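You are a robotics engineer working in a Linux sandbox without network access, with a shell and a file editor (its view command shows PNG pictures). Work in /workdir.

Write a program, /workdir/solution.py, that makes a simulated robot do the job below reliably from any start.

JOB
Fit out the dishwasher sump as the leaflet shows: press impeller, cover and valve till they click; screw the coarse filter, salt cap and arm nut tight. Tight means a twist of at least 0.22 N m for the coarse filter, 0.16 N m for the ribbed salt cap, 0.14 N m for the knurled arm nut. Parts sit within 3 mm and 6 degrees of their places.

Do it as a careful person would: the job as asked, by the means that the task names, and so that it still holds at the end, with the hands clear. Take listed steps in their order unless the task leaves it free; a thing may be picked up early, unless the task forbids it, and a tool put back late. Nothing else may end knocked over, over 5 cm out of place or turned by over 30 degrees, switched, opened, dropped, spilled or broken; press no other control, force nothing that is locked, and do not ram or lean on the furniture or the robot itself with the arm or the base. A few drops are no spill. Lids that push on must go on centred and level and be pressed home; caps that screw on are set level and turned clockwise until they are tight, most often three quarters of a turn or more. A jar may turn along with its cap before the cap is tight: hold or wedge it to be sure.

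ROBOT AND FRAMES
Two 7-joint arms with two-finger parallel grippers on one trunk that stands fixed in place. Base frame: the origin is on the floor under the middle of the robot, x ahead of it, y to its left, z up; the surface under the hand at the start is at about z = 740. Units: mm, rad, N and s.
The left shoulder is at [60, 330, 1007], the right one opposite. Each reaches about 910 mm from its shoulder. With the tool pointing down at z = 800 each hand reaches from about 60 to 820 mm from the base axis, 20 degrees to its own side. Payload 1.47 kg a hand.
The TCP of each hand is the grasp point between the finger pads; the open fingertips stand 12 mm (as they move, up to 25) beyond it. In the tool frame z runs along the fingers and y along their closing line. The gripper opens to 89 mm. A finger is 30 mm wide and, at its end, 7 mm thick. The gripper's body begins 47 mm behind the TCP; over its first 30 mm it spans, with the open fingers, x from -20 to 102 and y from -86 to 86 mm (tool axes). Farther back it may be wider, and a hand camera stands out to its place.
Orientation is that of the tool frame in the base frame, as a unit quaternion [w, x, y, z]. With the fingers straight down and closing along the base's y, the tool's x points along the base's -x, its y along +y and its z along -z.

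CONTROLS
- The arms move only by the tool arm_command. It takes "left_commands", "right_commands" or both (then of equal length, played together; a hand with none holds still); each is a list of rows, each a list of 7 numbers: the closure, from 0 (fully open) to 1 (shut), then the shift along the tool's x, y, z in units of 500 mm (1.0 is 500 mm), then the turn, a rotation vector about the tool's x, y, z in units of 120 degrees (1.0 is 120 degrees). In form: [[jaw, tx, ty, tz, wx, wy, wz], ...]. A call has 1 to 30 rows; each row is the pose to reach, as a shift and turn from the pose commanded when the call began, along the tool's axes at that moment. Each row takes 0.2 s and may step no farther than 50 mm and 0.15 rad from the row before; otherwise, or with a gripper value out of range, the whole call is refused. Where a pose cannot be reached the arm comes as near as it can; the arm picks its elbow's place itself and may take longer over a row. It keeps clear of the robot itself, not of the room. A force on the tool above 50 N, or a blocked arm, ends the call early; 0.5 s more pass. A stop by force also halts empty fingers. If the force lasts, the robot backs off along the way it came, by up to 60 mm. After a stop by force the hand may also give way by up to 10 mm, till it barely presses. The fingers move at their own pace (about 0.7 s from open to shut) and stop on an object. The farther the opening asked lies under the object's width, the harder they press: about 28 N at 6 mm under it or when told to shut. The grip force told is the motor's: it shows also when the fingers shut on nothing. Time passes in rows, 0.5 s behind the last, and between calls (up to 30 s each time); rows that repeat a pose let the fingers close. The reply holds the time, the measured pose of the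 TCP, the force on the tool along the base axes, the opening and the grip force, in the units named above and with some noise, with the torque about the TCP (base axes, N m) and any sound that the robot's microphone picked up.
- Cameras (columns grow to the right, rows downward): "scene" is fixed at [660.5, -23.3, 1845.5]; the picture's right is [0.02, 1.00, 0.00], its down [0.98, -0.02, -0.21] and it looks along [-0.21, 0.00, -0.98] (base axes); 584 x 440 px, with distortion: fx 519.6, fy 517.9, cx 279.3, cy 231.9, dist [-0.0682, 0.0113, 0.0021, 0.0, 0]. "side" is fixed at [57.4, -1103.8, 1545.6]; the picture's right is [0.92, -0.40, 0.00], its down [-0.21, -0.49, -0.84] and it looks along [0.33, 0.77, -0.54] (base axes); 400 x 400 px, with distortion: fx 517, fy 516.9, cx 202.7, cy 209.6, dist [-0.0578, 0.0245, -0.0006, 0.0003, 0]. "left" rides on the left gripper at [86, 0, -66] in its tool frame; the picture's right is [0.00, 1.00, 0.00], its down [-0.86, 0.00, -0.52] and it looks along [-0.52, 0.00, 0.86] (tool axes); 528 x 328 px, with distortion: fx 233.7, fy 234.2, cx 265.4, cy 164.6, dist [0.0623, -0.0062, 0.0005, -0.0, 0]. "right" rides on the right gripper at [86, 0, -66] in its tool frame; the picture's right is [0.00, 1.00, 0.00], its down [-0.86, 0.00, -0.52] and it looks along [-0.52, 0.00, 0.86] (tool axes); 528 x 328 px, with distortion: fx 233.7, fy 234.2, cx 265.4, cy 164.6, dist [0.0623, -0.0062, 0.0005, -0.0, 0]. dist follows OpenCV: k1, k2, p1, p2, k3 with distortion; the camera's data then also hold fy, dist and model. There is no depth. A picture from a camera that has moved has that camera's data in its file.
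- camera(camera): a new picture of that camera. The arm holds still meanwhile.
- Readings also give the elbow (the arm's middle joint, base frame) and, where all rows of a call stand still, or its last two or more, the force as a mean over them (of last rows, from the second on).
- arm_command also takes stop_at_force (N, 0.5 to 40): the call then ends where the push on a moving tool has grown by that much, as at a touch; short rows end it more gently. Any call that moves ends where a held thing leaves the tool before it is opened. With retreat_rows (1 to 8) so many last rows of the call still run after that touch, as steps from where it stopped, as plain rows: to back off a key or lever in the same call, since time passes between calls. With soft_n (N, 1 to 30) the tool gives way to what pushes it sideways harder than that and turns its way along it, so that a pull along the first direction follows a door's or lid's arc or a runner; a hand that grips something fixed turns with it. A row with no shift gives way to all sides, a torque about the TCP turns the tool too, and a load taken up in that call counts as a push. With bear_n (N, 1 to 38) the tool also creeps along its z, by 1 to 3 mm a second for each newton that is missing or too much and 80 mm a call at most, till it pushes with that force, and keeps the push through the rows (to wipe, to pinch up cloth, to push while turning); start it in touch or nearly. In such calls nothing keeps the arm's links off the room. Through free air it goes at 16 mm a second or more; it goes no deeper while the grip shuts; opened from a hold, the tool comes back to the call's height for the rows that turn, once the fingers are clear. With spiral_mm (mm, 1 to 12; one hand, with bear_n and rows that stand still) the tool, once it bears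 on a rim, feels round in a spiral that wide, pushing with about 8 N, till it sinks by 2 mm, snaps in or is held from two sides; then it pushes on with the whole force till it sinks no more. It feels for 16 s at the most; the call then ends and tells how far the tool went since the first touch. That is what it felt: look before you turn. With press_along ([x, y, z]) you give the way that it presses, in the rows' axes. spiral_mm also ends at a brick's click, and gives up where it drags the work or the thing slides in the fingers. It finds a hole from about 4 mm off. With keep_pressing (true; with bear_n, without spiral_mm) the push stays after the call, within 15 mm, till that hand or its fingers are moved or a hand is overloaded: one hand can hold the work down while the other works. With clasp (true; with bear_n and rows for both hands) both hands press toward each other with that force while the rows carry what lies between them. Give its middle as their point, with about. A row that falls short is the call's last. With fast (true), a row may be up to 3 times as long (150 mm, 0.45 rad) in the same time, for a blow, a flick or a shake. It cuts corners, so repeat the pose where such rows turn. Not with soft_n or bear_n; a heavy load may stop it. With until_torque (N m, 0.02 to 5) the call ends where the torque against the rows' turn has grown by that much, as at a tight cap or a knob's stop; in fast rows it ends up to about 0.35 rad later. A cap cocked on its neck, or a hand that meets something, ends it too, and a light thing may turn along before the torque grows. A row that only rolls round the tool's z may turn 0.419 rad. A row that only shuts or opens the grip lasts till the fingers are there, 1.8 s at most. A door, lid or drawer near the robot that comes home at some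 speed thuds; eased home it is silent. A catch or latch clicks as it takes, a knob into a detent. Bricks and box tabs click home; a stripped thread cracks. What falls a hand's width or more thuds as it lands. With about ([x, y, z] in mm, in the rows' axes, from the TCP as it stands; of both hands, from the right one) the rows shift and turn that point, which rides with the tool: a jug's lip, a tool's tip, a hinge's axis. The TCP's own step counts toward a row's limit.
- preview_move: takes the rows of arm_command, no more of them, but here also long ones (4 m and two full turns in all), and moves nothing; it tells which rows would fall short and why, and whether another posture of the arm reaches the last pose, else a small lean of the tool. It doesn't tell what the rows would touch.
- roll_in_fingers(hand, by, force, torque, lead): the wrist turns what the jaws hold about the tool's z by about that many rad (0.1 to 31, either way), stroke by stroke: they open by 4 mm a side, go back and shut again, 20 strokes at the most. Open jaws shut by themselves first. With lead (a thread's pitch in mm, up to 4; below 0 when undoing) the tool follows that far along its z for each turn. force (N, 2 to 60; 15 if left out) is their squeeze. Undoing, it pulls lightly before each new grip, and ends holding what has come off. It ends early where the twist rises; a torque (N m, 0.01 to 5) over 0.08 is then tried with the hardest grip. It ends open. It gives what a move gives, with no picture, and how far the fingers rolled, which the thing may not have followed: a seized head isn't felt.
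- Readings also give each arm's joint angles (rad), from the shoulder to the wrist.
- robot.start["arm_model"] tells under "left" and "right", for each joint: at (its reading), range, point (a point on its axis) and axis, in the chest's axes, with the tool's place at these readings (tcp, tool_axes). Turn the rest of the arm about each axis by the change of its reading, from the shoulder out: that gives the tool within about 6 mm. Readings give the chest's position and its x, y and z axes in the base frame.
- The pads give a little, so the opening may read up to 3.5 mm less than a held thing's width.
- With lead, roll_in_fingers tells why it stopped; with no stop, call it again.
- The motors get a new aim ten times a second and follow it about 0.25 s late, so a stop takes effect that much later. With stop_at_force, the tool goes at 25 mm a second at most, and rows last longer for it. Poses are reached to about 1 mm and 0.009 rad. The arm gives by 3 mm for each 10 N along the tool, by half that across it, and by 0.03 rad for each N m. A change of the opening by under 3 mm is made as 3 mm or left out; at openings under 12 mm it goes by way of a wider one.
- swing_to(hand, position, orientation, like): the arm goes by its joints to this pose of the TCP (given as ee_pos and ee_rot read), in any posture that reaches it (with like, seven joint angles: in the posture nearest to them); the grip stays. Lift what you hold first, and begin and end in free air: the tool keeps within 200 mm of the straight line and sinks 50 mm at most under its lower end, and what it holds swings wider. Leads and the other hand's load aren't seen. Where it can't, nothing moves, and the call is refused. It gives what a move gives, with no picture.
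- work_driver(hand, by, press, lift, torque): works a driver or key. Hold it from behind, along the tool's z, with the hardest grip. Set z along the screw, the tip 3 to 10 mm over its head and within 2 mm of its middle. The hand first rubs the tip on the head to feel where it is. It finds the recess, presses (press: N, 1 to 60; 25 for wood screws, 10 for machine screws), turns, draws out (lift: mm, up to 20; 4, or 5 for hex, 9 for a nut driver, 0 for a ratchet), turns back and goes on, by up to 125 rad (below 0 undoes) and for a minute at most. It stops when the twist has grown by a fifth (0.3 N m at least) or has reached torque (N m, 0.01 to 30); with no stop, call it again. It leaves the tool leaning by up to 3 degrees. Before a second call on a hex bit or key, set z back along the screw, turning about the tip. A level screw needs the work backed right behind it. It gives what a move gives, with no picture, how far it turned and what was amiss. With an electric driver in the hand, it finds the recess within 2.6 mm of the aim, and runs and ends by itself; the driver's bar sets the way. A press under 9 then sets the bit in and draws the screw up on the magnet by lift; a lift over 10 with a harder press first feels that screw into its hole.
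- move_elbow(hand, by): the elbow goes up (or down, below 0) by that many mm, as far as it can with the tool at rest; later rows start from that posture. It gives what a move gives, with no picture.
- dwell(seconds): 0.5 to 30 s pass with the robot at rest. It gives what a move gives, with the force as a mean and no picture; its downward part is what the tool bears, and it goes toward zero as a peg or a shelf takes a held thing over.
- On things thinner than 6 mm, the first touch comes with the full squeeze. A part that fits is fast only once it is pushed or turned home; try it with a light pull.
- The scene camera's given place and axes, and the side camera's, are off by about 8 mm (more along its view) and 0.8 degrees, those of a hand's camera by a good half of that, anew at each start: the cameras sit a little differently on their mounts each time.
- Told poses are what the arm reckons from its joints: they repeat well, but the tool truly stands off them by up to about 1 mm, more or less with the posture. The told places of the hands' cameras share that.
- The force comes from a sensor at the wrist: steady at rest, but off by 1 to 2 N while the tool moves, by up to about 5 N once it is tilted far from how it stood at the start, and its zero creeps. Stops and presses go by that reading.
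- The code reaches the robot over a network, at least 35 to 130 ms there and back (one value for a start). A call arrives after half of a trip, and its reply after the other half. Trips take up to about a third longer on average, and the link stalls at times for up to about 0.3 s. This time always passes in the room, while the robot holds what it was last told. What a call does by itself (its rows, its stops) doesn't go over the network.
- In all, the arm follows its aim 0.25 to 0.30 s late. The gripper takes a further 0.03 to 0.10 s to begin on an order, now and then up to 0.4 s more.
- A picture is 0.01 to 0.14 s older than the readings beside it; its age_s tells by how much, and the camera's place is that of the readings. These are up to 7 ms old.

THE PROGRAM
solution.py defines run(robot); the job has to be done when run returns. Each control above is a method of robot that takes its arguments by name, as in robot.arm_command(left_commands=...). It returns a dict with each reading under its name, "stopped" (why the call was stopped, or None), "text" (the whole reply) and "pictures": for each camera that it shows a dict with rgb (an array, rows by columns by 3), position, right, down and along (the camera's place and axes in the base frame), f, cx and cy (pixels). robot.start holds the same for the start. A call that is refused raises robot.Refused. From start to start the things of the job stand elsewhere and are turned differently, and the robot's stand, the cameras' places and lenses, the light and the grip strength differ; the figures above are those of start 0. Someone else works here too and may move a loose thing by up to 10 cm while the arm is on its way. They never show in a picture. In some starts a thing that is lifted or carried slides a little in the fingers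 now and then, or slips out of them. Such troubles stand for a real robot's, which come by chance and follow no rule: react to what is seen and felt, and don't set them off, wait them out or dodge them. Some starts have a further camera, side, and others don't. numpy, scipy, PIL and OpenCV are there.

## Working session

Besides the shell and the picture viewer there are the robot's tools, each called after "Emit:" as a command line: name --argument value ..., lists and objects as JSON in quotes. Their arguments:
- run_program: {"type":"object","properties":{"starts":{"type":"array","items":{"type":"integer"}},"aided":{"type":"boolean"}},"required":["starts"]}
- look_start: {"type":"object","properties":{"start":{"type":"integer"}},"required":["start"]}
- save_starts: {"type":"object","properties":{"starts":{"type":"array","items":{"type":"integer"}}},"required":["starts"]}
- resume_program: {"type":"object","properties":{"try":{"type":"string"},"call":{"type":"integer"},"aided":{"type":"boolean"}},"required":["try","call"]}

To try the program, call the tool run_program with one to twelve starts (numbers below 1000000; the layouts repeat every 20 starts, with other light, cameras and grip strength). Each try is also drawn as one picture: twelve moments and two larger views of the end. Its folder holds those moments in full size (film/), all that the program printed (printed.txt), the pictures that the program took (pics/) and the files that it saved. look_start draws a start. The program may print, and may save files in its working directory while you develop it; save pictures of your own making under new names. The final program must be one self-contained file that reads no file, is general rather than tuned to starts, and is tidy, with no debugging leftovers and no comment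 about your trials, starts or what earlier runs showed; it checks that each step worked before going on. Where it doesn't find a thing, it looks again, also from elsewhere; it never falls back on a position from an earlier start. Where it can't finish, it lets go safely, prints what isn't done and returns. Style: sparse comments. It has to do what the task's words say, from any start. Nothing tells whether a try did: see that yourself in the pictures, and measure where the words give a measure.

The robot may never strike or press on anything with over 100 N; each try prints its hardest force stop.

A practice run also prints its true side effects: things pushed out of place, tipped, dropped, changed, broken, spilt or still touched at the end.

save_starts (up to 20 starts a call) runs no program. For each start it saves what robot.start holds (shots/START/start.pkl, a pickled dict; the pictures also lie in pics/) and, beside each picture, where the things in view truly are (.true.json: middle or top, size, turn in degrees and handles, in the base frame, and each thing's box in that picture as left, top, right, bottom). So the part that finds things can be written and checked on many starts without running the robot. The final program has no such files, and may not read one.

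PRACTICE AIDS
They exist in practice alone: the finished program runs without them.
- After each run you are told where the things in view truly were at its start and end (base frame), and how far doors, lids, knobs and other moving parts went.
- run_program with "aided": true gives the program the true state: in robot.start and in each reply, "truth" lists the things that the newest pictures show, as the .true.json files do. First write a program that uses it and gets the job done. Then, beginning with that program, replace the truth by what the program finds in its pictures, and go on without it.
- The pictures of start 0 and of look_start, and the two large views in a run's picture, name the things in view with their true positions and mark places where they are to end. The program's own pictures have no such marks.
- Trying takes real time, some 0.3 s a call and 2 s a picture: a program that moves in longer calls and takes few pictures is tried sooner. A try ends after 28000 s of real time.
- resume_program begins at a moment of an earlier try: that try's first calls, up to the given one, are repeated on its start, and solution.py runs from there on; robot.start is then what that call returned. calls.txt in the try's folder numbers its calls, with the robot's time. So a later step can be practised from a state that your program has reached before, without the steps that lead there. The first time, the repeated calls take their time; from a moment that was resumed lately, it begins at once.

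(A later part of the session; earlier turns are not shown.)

Emit:
run_program --starts '[60,61,63,65,66,67,68,70,72,75]' --aided true

```text
start 60: the program ran to its end; ended at 747 s after 449 calls; force stops 0; side effects: none; picture: runs/015_start60/film.png
truly, at the start (base frame, mm): micro filter middle [463.0, 135.0, 785.0], turned -90.0 degrees; flat filter middle [598.0, 180.0, 781.0], turned -90.0 degrees; seal ring middle [453.0, -265.0, 764.0], turned -90.0 degrees; bearing ring middle [538.0, -265.0, 765.0], turned -90.0 degrees; short spray arm middle [538.0, -440.0, 769.0], turned 0.0 degrees; thrust washer middle [538.0, -345.0, 764.0], turned -90.0 degrees; pump impeller middle [628.0, 305.0, 774.0], turned -90.0 degrees; pump cover middle [543.0, 305.0, 773.0], turned -90.0 degrees; check valve middle [463.0, 305.0, 776.0], turned -90.0 degrees; coarse filter middle [463.0, 225.0, 790.0], turned -90.0 degrees; ribbed salt cap middle [453.0, -355.0, 771.0], turned -90.0 degrees; knurled arm nut middle [613.0, -305.0, 771.0], turned -90.0 degrees; sump housing middle [538.0, -76.0, 823.0], turned -90.0 degrees; sump kit board middle [538.0, -65.0, 755.0], turned -90.0 degrees
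truly, at the end (base frame, mm): micro filter middle [506.0, -1.0, 801.0], turned -100.0 degrees; flat filter middle [613.0, -291.0, 773.0], turned -91.0 degrees; seal ring middle [493.0, -157.0, 814.0], turned -92.0 degrees; bearing ring middle [550.0, -95.0, 849.0], turned -110.0 degrees; short spray arm middle [550.0, -95.0, 860.0], turned -90.0 degrees; thrust washer middle [550.0, -95.0, 869.0], turned -93.0 degrees; pump impeller middle [590.0, 25.0, 817.0], turned -88.0 degrees; pump cover middle [590.0, 25.0, 823.0], turned -87.0 degrees; check valve middle [591.0, -35.0, 811.0], turned -92.0 degrees; coarse filter middle [506.0, -1.0, 817.0], turned 111.0 degrees; ribbed salt cap middle [492.0, -157.0, 826.0], turned -88.0 degrees; knurled arm nut middle [613.0, -305.0, 771.0], turned -90.0 degrees; sump housing middle [538.0, -76.0, 823.0], turned -90.0 degrees; sump kit board middle [538.0, -65.0, 755.0], turned -90.0 degrees; sump leaflet middle [817.0, -27.0, 873.0], turned -92.0 degrees
the flat filter does not go in.
the flat filter does not sit right.
the flat filter does not go in.
the fingers met something at the knurled arm nut.
the fingers met something at the knurled arm nut.
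the fingers met something at the knurled arm nut.
the fingers met something at the knurled arm nut.
the fingers met something at the knurled arm nut.
the fingers met something at the knurled arm nut.
undone 1 ['knurled arm nut']

start 61: the program ran to its end; ended at 716 s after 317 calls; force stops 0; side effects: none; picture: runs/015_start61/film.png
truly, at the start (base frame, mm): micro filter middle [513.0, 185.0, 785.0], turned -90.0 degrees; flat filter middle [648.0, 230.0, 781.0], turned -90.0 degrees; seal ring middle [503.0, -215.0, 764.0], turned -90.0 degrees; bearing ring middle [588.0, -215.0, 765.0], turned -90.0 degrees; short spray arm middle [588.0, -390.0, 769.0], turned 0.0 degrees; thrust washer middle [588.0, -295.0, 764.0], turned -90.0 degrees; pump impeller middle [678.0, 355.0, 774.0], turned -90.0 degrees; pump cover middle [593.0, 355.0, 773.0], turned -90.0 degrees; check valve middle [513.0, 355.0, 776.0], turned -90.0 degrees; coarse filter middle [513.0, 275.0, 790.0], turned -90.0 degrees; ribbed salt cap middle [503.0, -305.0, 771.0], turned -90.0 degrees; knurled arm nut middle [663.0, -255.0, 771.0], turned -90.0 degrees; sump housing middle [588.0, -26.0, 823.0], turned -90.0 degrees; sump kit board middle [588.0, -15.0, 755.0], turned -90.0 degrees
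truly, at the end (base frame, mm): micro filter middle [555.0, 50.0, 801.0], turned -87.0 degrees; flat filter middle [555.0, 50.0, 823.0], turned -90.0 degrees; seal ring middle [542.0, -107.0, 814.0], turned -95.0 degrees; bearing ring middle [599.0, -45.0, 849.0], turned -90.0 degrees; short spray arm middle [599.0, -45.0, 860.0], turned 90.0 degrees; thrust washer middle [599.0, -45.0, 869.0], turned -97.0 degrees; pump impeller middle [639.0, 75.0, 817.0], turned -88.0 degrees; pump cover middle [639.0, 75.0, 823.0], turned -162.0 degrees; check valve middle [641.0, 15.0, 811.0], turned -92.0 degrees; coarse filter middle [555.0, 49.0, 817.0], turned 118.0 degrees; ribbed salt cap middle [541.0, -106.0, 826.0], turned -76.0 degrees; knurled arm nut middle [599.0, -45.0, 881.0], turned -84.0 degrees; sump housing middle [588.0, -26.0, 823.0], turned -90.0 degrees; sump kit board middle [588.0, -15.0, 755.0], turned -90.0 degrees
undone 0 []

start 63: the program ran to its end; ended at 843 s after 427 calls; force stops 0; side effects: none; picture: runs/015_start63/film.png
truly, at the start (base frame, mm): micro filter middle [563.0, 135.0, 785.0], turned -90.0 degrees; flat filter middle [698.0, 180.0, 781.0], turned -90.0 degrees; seal ring middle [553.0, -265.0, 764.0], turned -90.0 degrees; bearing ring middle [638.0, -265.0, 765.0], turned -90.0 degrees; short spray arm middle [638.0, -440.0, 769.0], turned 0.0 degrees; thrust washer middle [638.0, -345.0, 764.0], turned -90.0 degrees; pump impeller middle [728.0, 305.0, 774.0], turned -90.0 degrees; pump cover middle [643.0, 305.0, 773.0], turned -90.0 degrees; check valve middle [563.0, 305.0, 776.0], turned -90.0 degrees; coarse filter middle [563.0, 225.0, 790.0], turned -90.0 degrees; ribbed salt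 cap middle [553.0, -355.0, 771.0], turned -90.0 degrees; knurled arm nut middle [713.0, -305.0, 771.0], turned -90.0 degrees; sump housing middle [638.0, -76.0, 823.0], turned -90.0 degrees; sump kit board middle [638.0, -65.0, 755.0], turned -90.0 degrees
truly, at the end (base frame, mm): micro filter middle [604.0, 0.0, 801.0], turned -85.0 degrees; flat filter middle [604.0, -1.0, 823.0], turned -90.0 degrees; seal ring middle [593.0, -156.0, 814.0], turned -95.0 degrees; bearing ring middle [650.0, -94.0, 849.0], turned -84.0 degrees; short spray arm middle [636.0, -155.0, 833.0], turned 124.0 degrees; thrust washer middle [638.0, -345.0, 764.0], turned -90.0 degrees; pump impeller middle [689.0, 26.0, 817.0], turned -83.0 degrees; pump cover middle [689.0, 26.0, 823.0], turned -83.0 degrees; check valve middle [691.0, -34.0, 811.0], turned -118.0 degrees; coarse filter middle [605.0, -1.0, 817.0], turned 116.0 degrees; ribbed salt cap middle [592.0, -157.0, 826.0], turned -80.0 degrees; knurled arm nut middle [713.0, -305.0, 771.0], turned -90.0 degrees; sump housing middle [638.0, -76.0, 823.0], turned -90.0 degrees; sump kit board middle [638.0, -65.0, 755.0], turned -90.0 degrees; sump leaflet middle [993.0, 26.0, 873.0], turned -89.0 degrees
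the right hand was stopped on its way.
the short spray arm is not to be seen.
the short spray arm is not to be seen.
the short spray arm is not to be seen.
the short spray arm is not to be seen.
the short spray arm is not to be seen.
undone 3 ['short spray arm']

start 65: the program ran to its end; ended at 762 s after 454 calls; force stops 0; side effects: none; picture: runs/015_start65/film.png
truly, at the start (base frame, mm): micro filter middle [463.0, 85.0, 785.0], turned -90.0 degrees; flat filter middle [598.0, 130.0, 781.0], turned -90.0 degrees; seal ring middle [453.0, -315.0, 764.0], turned -90.0 degrees; bearing ring middle [538.0, -315.0, 765.0], turned -90.0 degrees; short spray arm middle [538.0, -490.0, 769.0], turned 0.0 degrees; thrust washer middle [538.0, -395.0, 764.0], turned -90.0 degrees; pump impeller middle [628.0, 255.0, 774.0], turned -90.0 degrees; pump cover middle [543.0, 255.0, 773.0], turned -90.0 degrees; check valve middle [463.0, 255.0, 776.0], turned -90.0 degrees; coarse filter middle [463.0, 175.0, 790.0], turned -90.0 degrees; ribbed salt cap middle [453.0, -405.0, 771.0], turned -90.0 degrees; knurled arm nut middle [613.0, -355.0, 771.0], turned -90.0 degrees; sump housing middle [538.0, -126.0, 823.0], turned -90.0 degrees; sump kit board middle [538.0, -115.0, 755.0], turned -90.0 degrees
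truly, at the end (base frame, mm): micro filter middle [506.0, -50.0, 801.0], turned -86.0 degrees; flat filter middle [616.0, -340.0, 773.0], turned -90.0 degrees; seal ring middle [492.0, -206.0, 814.0], turned -90.0 degrees; bearing ring middle [550.0, -144.0, 849.0], turned -86.0 degrees; short spray arm middle [550.0, -145.0, 860.0], turned 89.0 degrees; thrust washer middle [550.0, -144.0, 869.0], turned -91.0 degrees; pump impeller middle [589.0, -25.0, 817.0], turned -90.0 degrees; pump cover middle [589.0, -25.0, 823.0], turned -172.0 degrees; check valve middle [591.0, -85.0, 811.0], turned -91.0 degrees; coarse filter middle [505.0, -51.0, 817.0], turned 106.0 degrees; ribbed salt cap middle [492.0, -207.0, 826.0], turned -86.0 degrees; knurled arm nut middle [613.0, -354.0, 771.0], turned -90.0 degrees; sump housing middle [538.0, -126.0, 823.0], turned -90.0 degrees; sump kit board middle [538.0, -115.0, 755.0], turned -90.0 degrees; sump leaflet middle [864.0, -22.0, 873.0], turned -75.0 degrees
the flat filter does not go in.
the flat filter does not go in.
the flat filter is not to be seen.
the fingers met something at the knurled arm nut.
the fingers met something at the knurled arm nut.
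the fingers met something at the knurled arm nut.
the fingers met something at the knurled arm nut.
the fingers met something at the knurled arm nut.
the fingers met something at the knurled arm nut.
undone 1 ['knurled arm nut']

start 66: the program ran to its end; ended at 746 s after 431 calls; force stops 0; side effects: none; picture: runs/015_start66/film.png
truly, at the start (base frame, mm): micro filter middle [463.0, 85.0, 785.0], turned -90.0 degrees; flat filter middle [598.0, 130.0, 781.0], turned -90.0 degrees; seal ring middle [453.0, -315.0, 764.0], turned -90.0 degrees; bearing ring middle [538.0, -315.0, 765.0], turned -90.0 degrees; short spray arm middle [538.0, -490.0, 769.0], turned 0.0 degrees; thrust washer middle [538.0, -395.0, 764.0], turned -90.0 degrees; pump impeller middle [628.0, 255.0, 774.0], turned -90.0 degrees; pump cover middle [543.0, 255.0, 773.0], turned -90.0 degrees; check valve middle [463.0, 255.0, 776.0], turned -90.0 degrees; coarse filter middle [463.0, 175.0, 790.0], turned -90.0 degrees; ribbed salt cap middle [453.0, -405.0, 771.0], turned -90.0 degrees; knurled arm nut middle [613.0, -355.0, 771.0], turned -90.0 degrees; sump housing middle [538.0, -126.0, 823.0], turned -90.0 degrees; sump kit board middle [538.0, -115.0, 755.0], turned -90.0 degrees
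truly, at the end (base frame, mm): micro filter middle [506.0, -51.0, 801.0], turned -85.0 degrees; flat filter middle [616.0, -343.0, 773.0], turned -90.0 degrees; seal ring middle [492.0, -206.0, 814.0], turned -91.0 degrees; bearing ring middle [550.0, -145.0, 849.0], turned -86.0 degrees; short spray arm middle [549.0, -145.0, 860.0], turned 89.0 degrees; thrust washer middle [549.0, -144.0, 869.0], turned -90.0 degrees; pump impeller middle [590.0, -25.0, 817.0], turned -83.0 degrees; pump cover middle [590.0, -25.0, 823.0], turned 170.0 degrees; check valve middle [591.0, -85.0, 811.0], turned -89.0 degrees; coarse filter middle [505.0, -50.0, 817.0], turned 107.0 degrees; ribbed salt cap middle [491.0, -206.0, 826.0], turned -87.0 degrees; knurled arm nut middle [613.0, -355.0, 771.0], turned -90.0 degrees; sump housing middle [538.0, -125.0, 823.0], turned -90.0 degrees; sump kit board middle [538.0, -115.0, 755.0], turned -90.0 degrees
the flat filter does not go in.
the flat filter does not go in.
the fingers met something at the knurled arm nut.
the fingers met something at the knurled arm nut.
the fingers met something at the knurled arm nut.
the fingers met something at the knurled arm nut.
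the fingers met something at the knurled arm nut.
the fingers met something at the knurled arm nut.
undone 1 ['knurled arm nut']

start 67: the program ran to its end; ended at 744 s after 345 calls; force stops 0; side effects: none; picture: runs/015_start67/film.png
truly, at the start (base frame, mm): micro filter middle [513.0, 185.0, 785.0], turned -90.0 degrees; flat filter middle [648.0, 230.0, 781.0], turned -90.0 degrees; seal ring middle [503.0, -215.0, 764.0], turned -90.0 degrees; bearing ring middle [588.0, -215.0, 765.0], turned -90.0 degrees; short spray arm middle [588.0, -390.0, 769.0], turned 0.0 degrees; thrust washer middle [588.0, -295.0, 764.0], turned -90.0 degrees; pump impeller middle [678.0, 355.0, 774.0], turned -90.0 degrees; pump cover middle [593.0, 355.0, 773.0], turned -90.0 degrees; check valve middle [513.0, 355.0, 776.0], turned -90.0 degrees; coarse filter middle [513.0, 275.0, 790.0], turned -90.0 degrees; ribbed salt cap middle [503.0, -305.0, 771.0], turned -90.0 degrees; knurled arm nut middle [663.0, -255.0, 771.0], turned -90.0 degrees; sump housing middle [588.0, -26.0, 823.0], turned -90.0 degrees; sump kit board middle [588.0, -15.0, 755.0], turned -90.0 degrees; sump leaflet middle [920.0, -5.0, 873.0], turned -99.0 degrees
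truly, at the end (base frame, mm): micro filter middle [555.0, 49.0, 801.0], turned -102.0 degrees; flat filter middle [555.0, 49.0, 823.0], turned -90.0 degrees; seal ring middle [542.0, -106.0, 814.0], turned -94.0 degrees; bearing ring middle [599.0, -44.0, 849.0], turned -88.0 degrees; short spray arm middle [600.0, -44.0, 860.0], turned -89.0 degrees; thrust washer middle [599.0, -45.0, 869.0], turned -96.0 degrees; pump impeller middle [638.0, 76.0, 817.0], turned -85.0 degrees; pump cover middle [638.0, 76.0, 823.0], turned -86.0 degrees; check valve middle [640.0, 16.0, 811.0], turned -90.0 degrees; coarse filter middle [554.0, 49.0, 817.0], turned 117.0 degrees; ribbed salt cap middle [542.0, -107.0, 826.0], turned -76.0 degrees; knurled arm nut middle [599.0, -44.0, 881.0], turned -77.0 degrees; sump housing middle [587.0, -26.0, 823.0], turned -90.0 degrees; sump kit board middle [588.0, -15.0, 755.0], turned -90.0 degrees
the flat filter does not go in.
the controller broke the call off; the robot may have moved.
undone 0 []

start 68: the program ran to its end; ended at 780 s after 360 calls; force stops 0; side effects: none; picture: runs/015_start68/film.png
truly, at the start (base frame, mm): micro filter middle [463.0, 135.0, 785.0], turned -90.0 degrees; flat filter middle [598.0, 180.0, 781.0], turned -90.0 degrees; seal ring middle [453.0, -265.0, 764.0], turned -90.0 degrees; bearing ring middle [538.0, -265.0, 765.0], turned -90.0 degrees; short spray arm middle [538.0, -440.0, 769.0], turned 0.0 degrees; thrust washer middle [538.0, -345.0, 764.0], turned -90.0 degrees; pump impeller middle [628.0, 305.0, 774.0], turned -90.0 degrees; pump cover middle [543.0, 305.0, 773.0], turned -90.0 degrees; check valve middle [463.0, 305.0, 776.0], turned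 -90.0 degrees; coarse filter middle [463.0, 225.0, 790.0], turned -90.0 degrees; ribbed salt cap middle [453.0, -355.0, 771.0], turned -90.0 degrees; knurled arm nut middle [613.0, -305.0, 771.0], turned -90.0 degrees; sump housing middle [538.0, -76.0, 823.0], turned -90.0 degrees; sump kit board middle [538.0, -65.0, 755.0], turned -90.0 degrees
truly, at the end (base frame, mm): micro filter middle [505.0, -2.0, 801.0], turned -103.0 degrees; flat filter middle [505.0, -2.0, 823.0], turned -90.0 degrees; seal ring middle [493.0, -157.0, 814.0], turned -97.0 degrees; bearing ring middle [550.0, -95.0, 849.0], turned -87.0 degrees; short spray arm middle [549.0, -95.0, 860.0], turned 90.0 degrees; thrust washer middle [550.0, -95.0, 869.0], turned -93.0 degrees; pump impeller middle [589.0, 25.0, 817.0], turned -87.0 degrees; pump cover middle [589.0, 25.0, 823.0], turned -87.0 degrees; check valve middle [591.0, -35.0, 811.0], turned -91.0 degrees; coarse filter middle [505.0, -1.0, 817.0], turned 110.0 degrees; ribbed salt cap middle [492.0, -157.0, 826.0], turned -90.0 degrees; knurled arm nut middle [550.0, -95.0, 881.0], turned -97.0 degrees; sump housing middle [538.0, -76.0, 823.0], turned -90.0 degrees; sump kit board middle [538.0, -65.0, 755.0], turned -90.0 degrees; sump leaflet middle [849.0, -107.0, 873.0], turned -81.0 degrees
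the flat filter does not go in.
undone 0 []

start 70: the program ran to its end; ended at 842 s after 385 calls; force stops 0; side effects: none; picture: runs/015_start70/film.png
truly, at the start (base frame, mm): micro filter middle [513.0, 135.0, 785.0], turned -90.0 degrees; flat filter middle [648.0, 180.0, 781.0], turned -90.0 degrees; seal ring middle [503.0, -265.0, 764.0], turned -90.0 degrees; bearing ring middle [588.0, -265.0, 765.0], turned -90.0 degrees; short spray arm middle [588.0, -440.0, 769.0], turned 0.0 degrees; thrust washer middle [588.0, -345.0, 764.0], turned -90.0 degrees; pump impeller middle [678.0, 305.0, 774.0], turned -90.0 degrees; pump cover middle [593.0, 305.0, 773.0], turned -90.0 degrees; check valve middle [513.0, 305.0, 776.0], turned -90.0 degrees; coarse filter middle [513.0, 225.0, 790.0], turned -90.0 degrees; ribbed salt cap middle [503.0, -355.0, 771.0], turned -90.0 degrees; knurled arm nut middle [663.0, -305.0, 771.0], turned -90.0 degrees; sump housing middle [588.0, -76.0, 823.0], turned -90.0 degrees; sump kit board middle [588.0, -65.0, 755.0], turned -90.0 degrees
truly, at the end (base frame, mm): micro filter middle [554.0, -2.0, 801.0], turned -100.0 degrees; flat filter middle [554.0, -2.0, 823.0], turned -91.0 degrees; seal ring middle [541.0, -158.0, 814.0], turned -99.0 degrees; bearing ring middle [598.0, -96.0, 849.0], turned -89.0 degrees; short spray arm middle [598.0, -96.0, 860.0], turned 89.0 degrees; thrust washer middle [599.0, -95.0, 869.0], turned -95.0 degrees; pump impeller middle [639.0, 24.0, 817.0], turned -87.0 degrees; pump cover middle [639.0, 24.0, 823.0], turned -85.0 degrees; check valve middle [640.0, -36.0, 811.0], turned -91.0 degrees; coarse filter middle [555.0, -1.0, 817.0],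 turned 38.0 degrees; ribbed salt cap middle [540.0, -157.0, 826.0], turned -89.0 degrees; knurled arm nut middle [599.0, -96.0, 881.0], turned -81.0 degrees; sump housing middle [587.0, -77.0, 823.0], turned -91.0 degrees; sump kit board middle [588.0, -65.0, 755.0], turned -90.0 degrees; sump leaflet middle [929.0, -139.0, 873.0], turned -80.0 degrees
the flat filter does not go in.
the flat filter is not where it was.
the flat filter is not where it was.
the flat filter is not where it was.
undone 0 []

start 72: the program ran to its end; ended at 728 s after 330 calls; force stops 0; side effects: none; picture: runs/015_start72/film.png
truly, at the start (base frame, mm): micro filter middle [513.0, 185.0, 785.0], turned -90.0 degrees; flat filter middle [648.0, 230.0, 781.0], turned -90.0 degrees; seal ring middle [503.0, -215.0, 764.0], turned -90.0 degrees; bearing ring middle [588.0, -215.0, 765.0], turned -90.0 degrees; short spray arm middle [588.0, -390.0, 769.0], turned 0.0 degrees; thrust washer middle [588.0, -295.0, 764.0], turned -90.0 degrees; pump impeller middle [678.0, 355.0, 774.0], turned -90.0 degrees; pump cover middle [593.0, 355.0, 773.0], turned -90.0 degrees; check valve middle [513.0, 355.0, 776.0], turned -90.0 degrees; coarse filter middle [513.0, 275.0, 790.0], turned -90.0 degrees; ribbed salt cap middle [503.0, -305.0, 771.0], turned -90.0 degrees; knurled arm nut middle [663.0, -255.0, 771.0], turned -90.0 degrees; sump housing middle [588.0, -26.0, 823.0], turned -90.0 degrees; sump kit board middle [588.0, -15.0, 755.0], turned -90.0 degrees
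truly, at the end (base frame, mm): micro filter middle [555.0, 49.0, 801.0], turned -102.0 degrees; flat filter middle [555.0, 48.0, 823.0], turned -90.0 degrees; seal ring middle [543.0, -108.0, 814.0], turned -97.0 degrees; bearing ring middle [600.0, -46.0, 849.0], turned -90.0 degrees; short spray arm middle [601.0, -45.0, 860.0], turned -89.0 degrees; thrust washer middle [600.0, -46.0, 869.0], turned -97.0 degrees; pump impeller middle [639.0, 75.0, 817.0], turned -85.0 degrees; pump cover middle [639.0, 75.0, 823.0], turned -86.0 degrees; check valve middle [641.0, 15.0, 811.0], turned -90.0 degrees; coarse filter middle [555.0, 48.0, 817.0], turned 117.0 degrees; ribbed salt cap middle [542.0, -108.0, 826.0], turned -78.0 degrees; knurled arm nut middle [600.0, -45.0, 881.0], turned -84.0 degrees; sump housing middle [588.0, -26.0, 823.0], turned -90.0 degrees; sump kit board middle [588.0, -15.0, 755.0], turned -90.0 degrees; sump leaflet middle [912.0, 55.0, 873.0], turned -83.0 degrees
undone 0 []

start 75: the program ran to its end; ended at 1064 s after 496 calls; force stops 1, the hardest at 58 N; side effects: none; picture: runs/015_start75/film.png
truly, at the start (base frame, mm): micro filter middle [463.0, 85.0, 785.0], turned -90.0 degrees; flat filter middle [598.0, 130.0, 781.0], turned -90.0 degrees; seal ring middle [453.0, -315.0, 764.0], turned -90.0 degrees; bearing ring middle [538.0, -315.0, 765.0], turned -90.0 degrees; short spray arm middle [538.0, -490.0, 769.0], turned 0.0 degrees; thrust washer middle [538.0, -395.0, 764.0], turned -90.0 degrees; pump impeller middle [628.0, 255.0, 774.0], turned -90.0 degrees; pump cover middle [543.0, 255.0, 773.0], turned -90.0 degrees; check valve middle [463.0, 255.0, 776.0], turned -90.0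 degrees; coarse filter middle [463.0, 175.0, 790.0], turned -90.0 degrees; ribbed salt cap middle [453.0, -405.0, 771.0], turned -90.0 degrees; knurled arm nut middle [613.0, -355.0, 771.0], turned -90.0 degrees; sump housing middle [538.0, -126.0, 823.0], turned -90.0 degrees; sump kit board middle [538.0, -115.0, 755.0], turned -90.0 degrees
truly, at the end (base frame, mm): micro filter middle [509.0, -60.0, 801.0], turned -73.0 degrees; flat filter middle [509.0, -61.0, 823.0], turned -85.0 degrees; seal ring middle [509.0, -217.0, 814.0], turned -84.0 degrees; bearing ring middle [561.0, -151.0, 849.0], turned -84.0 degrees; short spray arm middle [561.0, -151.0, 860.0], turned 91.0 degrees; thrust washer middle [561.0, -151.0, 869.0], turned -96.0 degrees; pump impeller middle [590.0, -28.0, 817.0], turned -78.0 degrees; pump cover middle [590.0, -28.0, 823.0], turned 175.0 degrees; check valve middle [597.0, -88.0, 811.0], turned -82.0 degrees; coarse filter middle [508.0, -61.0, 817.0], turned 111.0 degrees; ribbed salt cap middle [509.0, -218.0, 826.0], turned -81.0 degrees; knurled arm nut middle [561.0, -151.0, 882.0], turned 38.0 degrees; sump housing middle [548.0, -133.0, 823.0], turned -85.0 degrees; sump kit board middle [538.0, -115.0, 755.0], turned -90.0 degrees; sump leaflet middle [847.0, -226.0, 873.0], turned -84.0 degrees
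the right hand did not get to its place.
the knurled arm nut is not to be seen.
the knurled arm nut is not to be seen.
the knurled arm nut is not to be seen.
the knurled arm nut is not to be seen.
the knurled arm nut is not to be seen.
undone 1 ['knurled arm nut']
```

```bash
cd /workdir/dev; wc -l src/*.py; ls /workdir/runs | tail -15
```

```text
  197 src/a_model.py
  242 src/b_vision.py
  199 src/c_arm.py
  122 src/d_bench.py
  221 src/e_lookout.py
  252 src/f_job.py
 1233 total
013_start51
014_start42
014_start44
014_start49
014_start57
015_start60
015_start61
015_start63
015_start65
015_start66
015_start67
015_start68
015_start70
015_start72
015_start75
```

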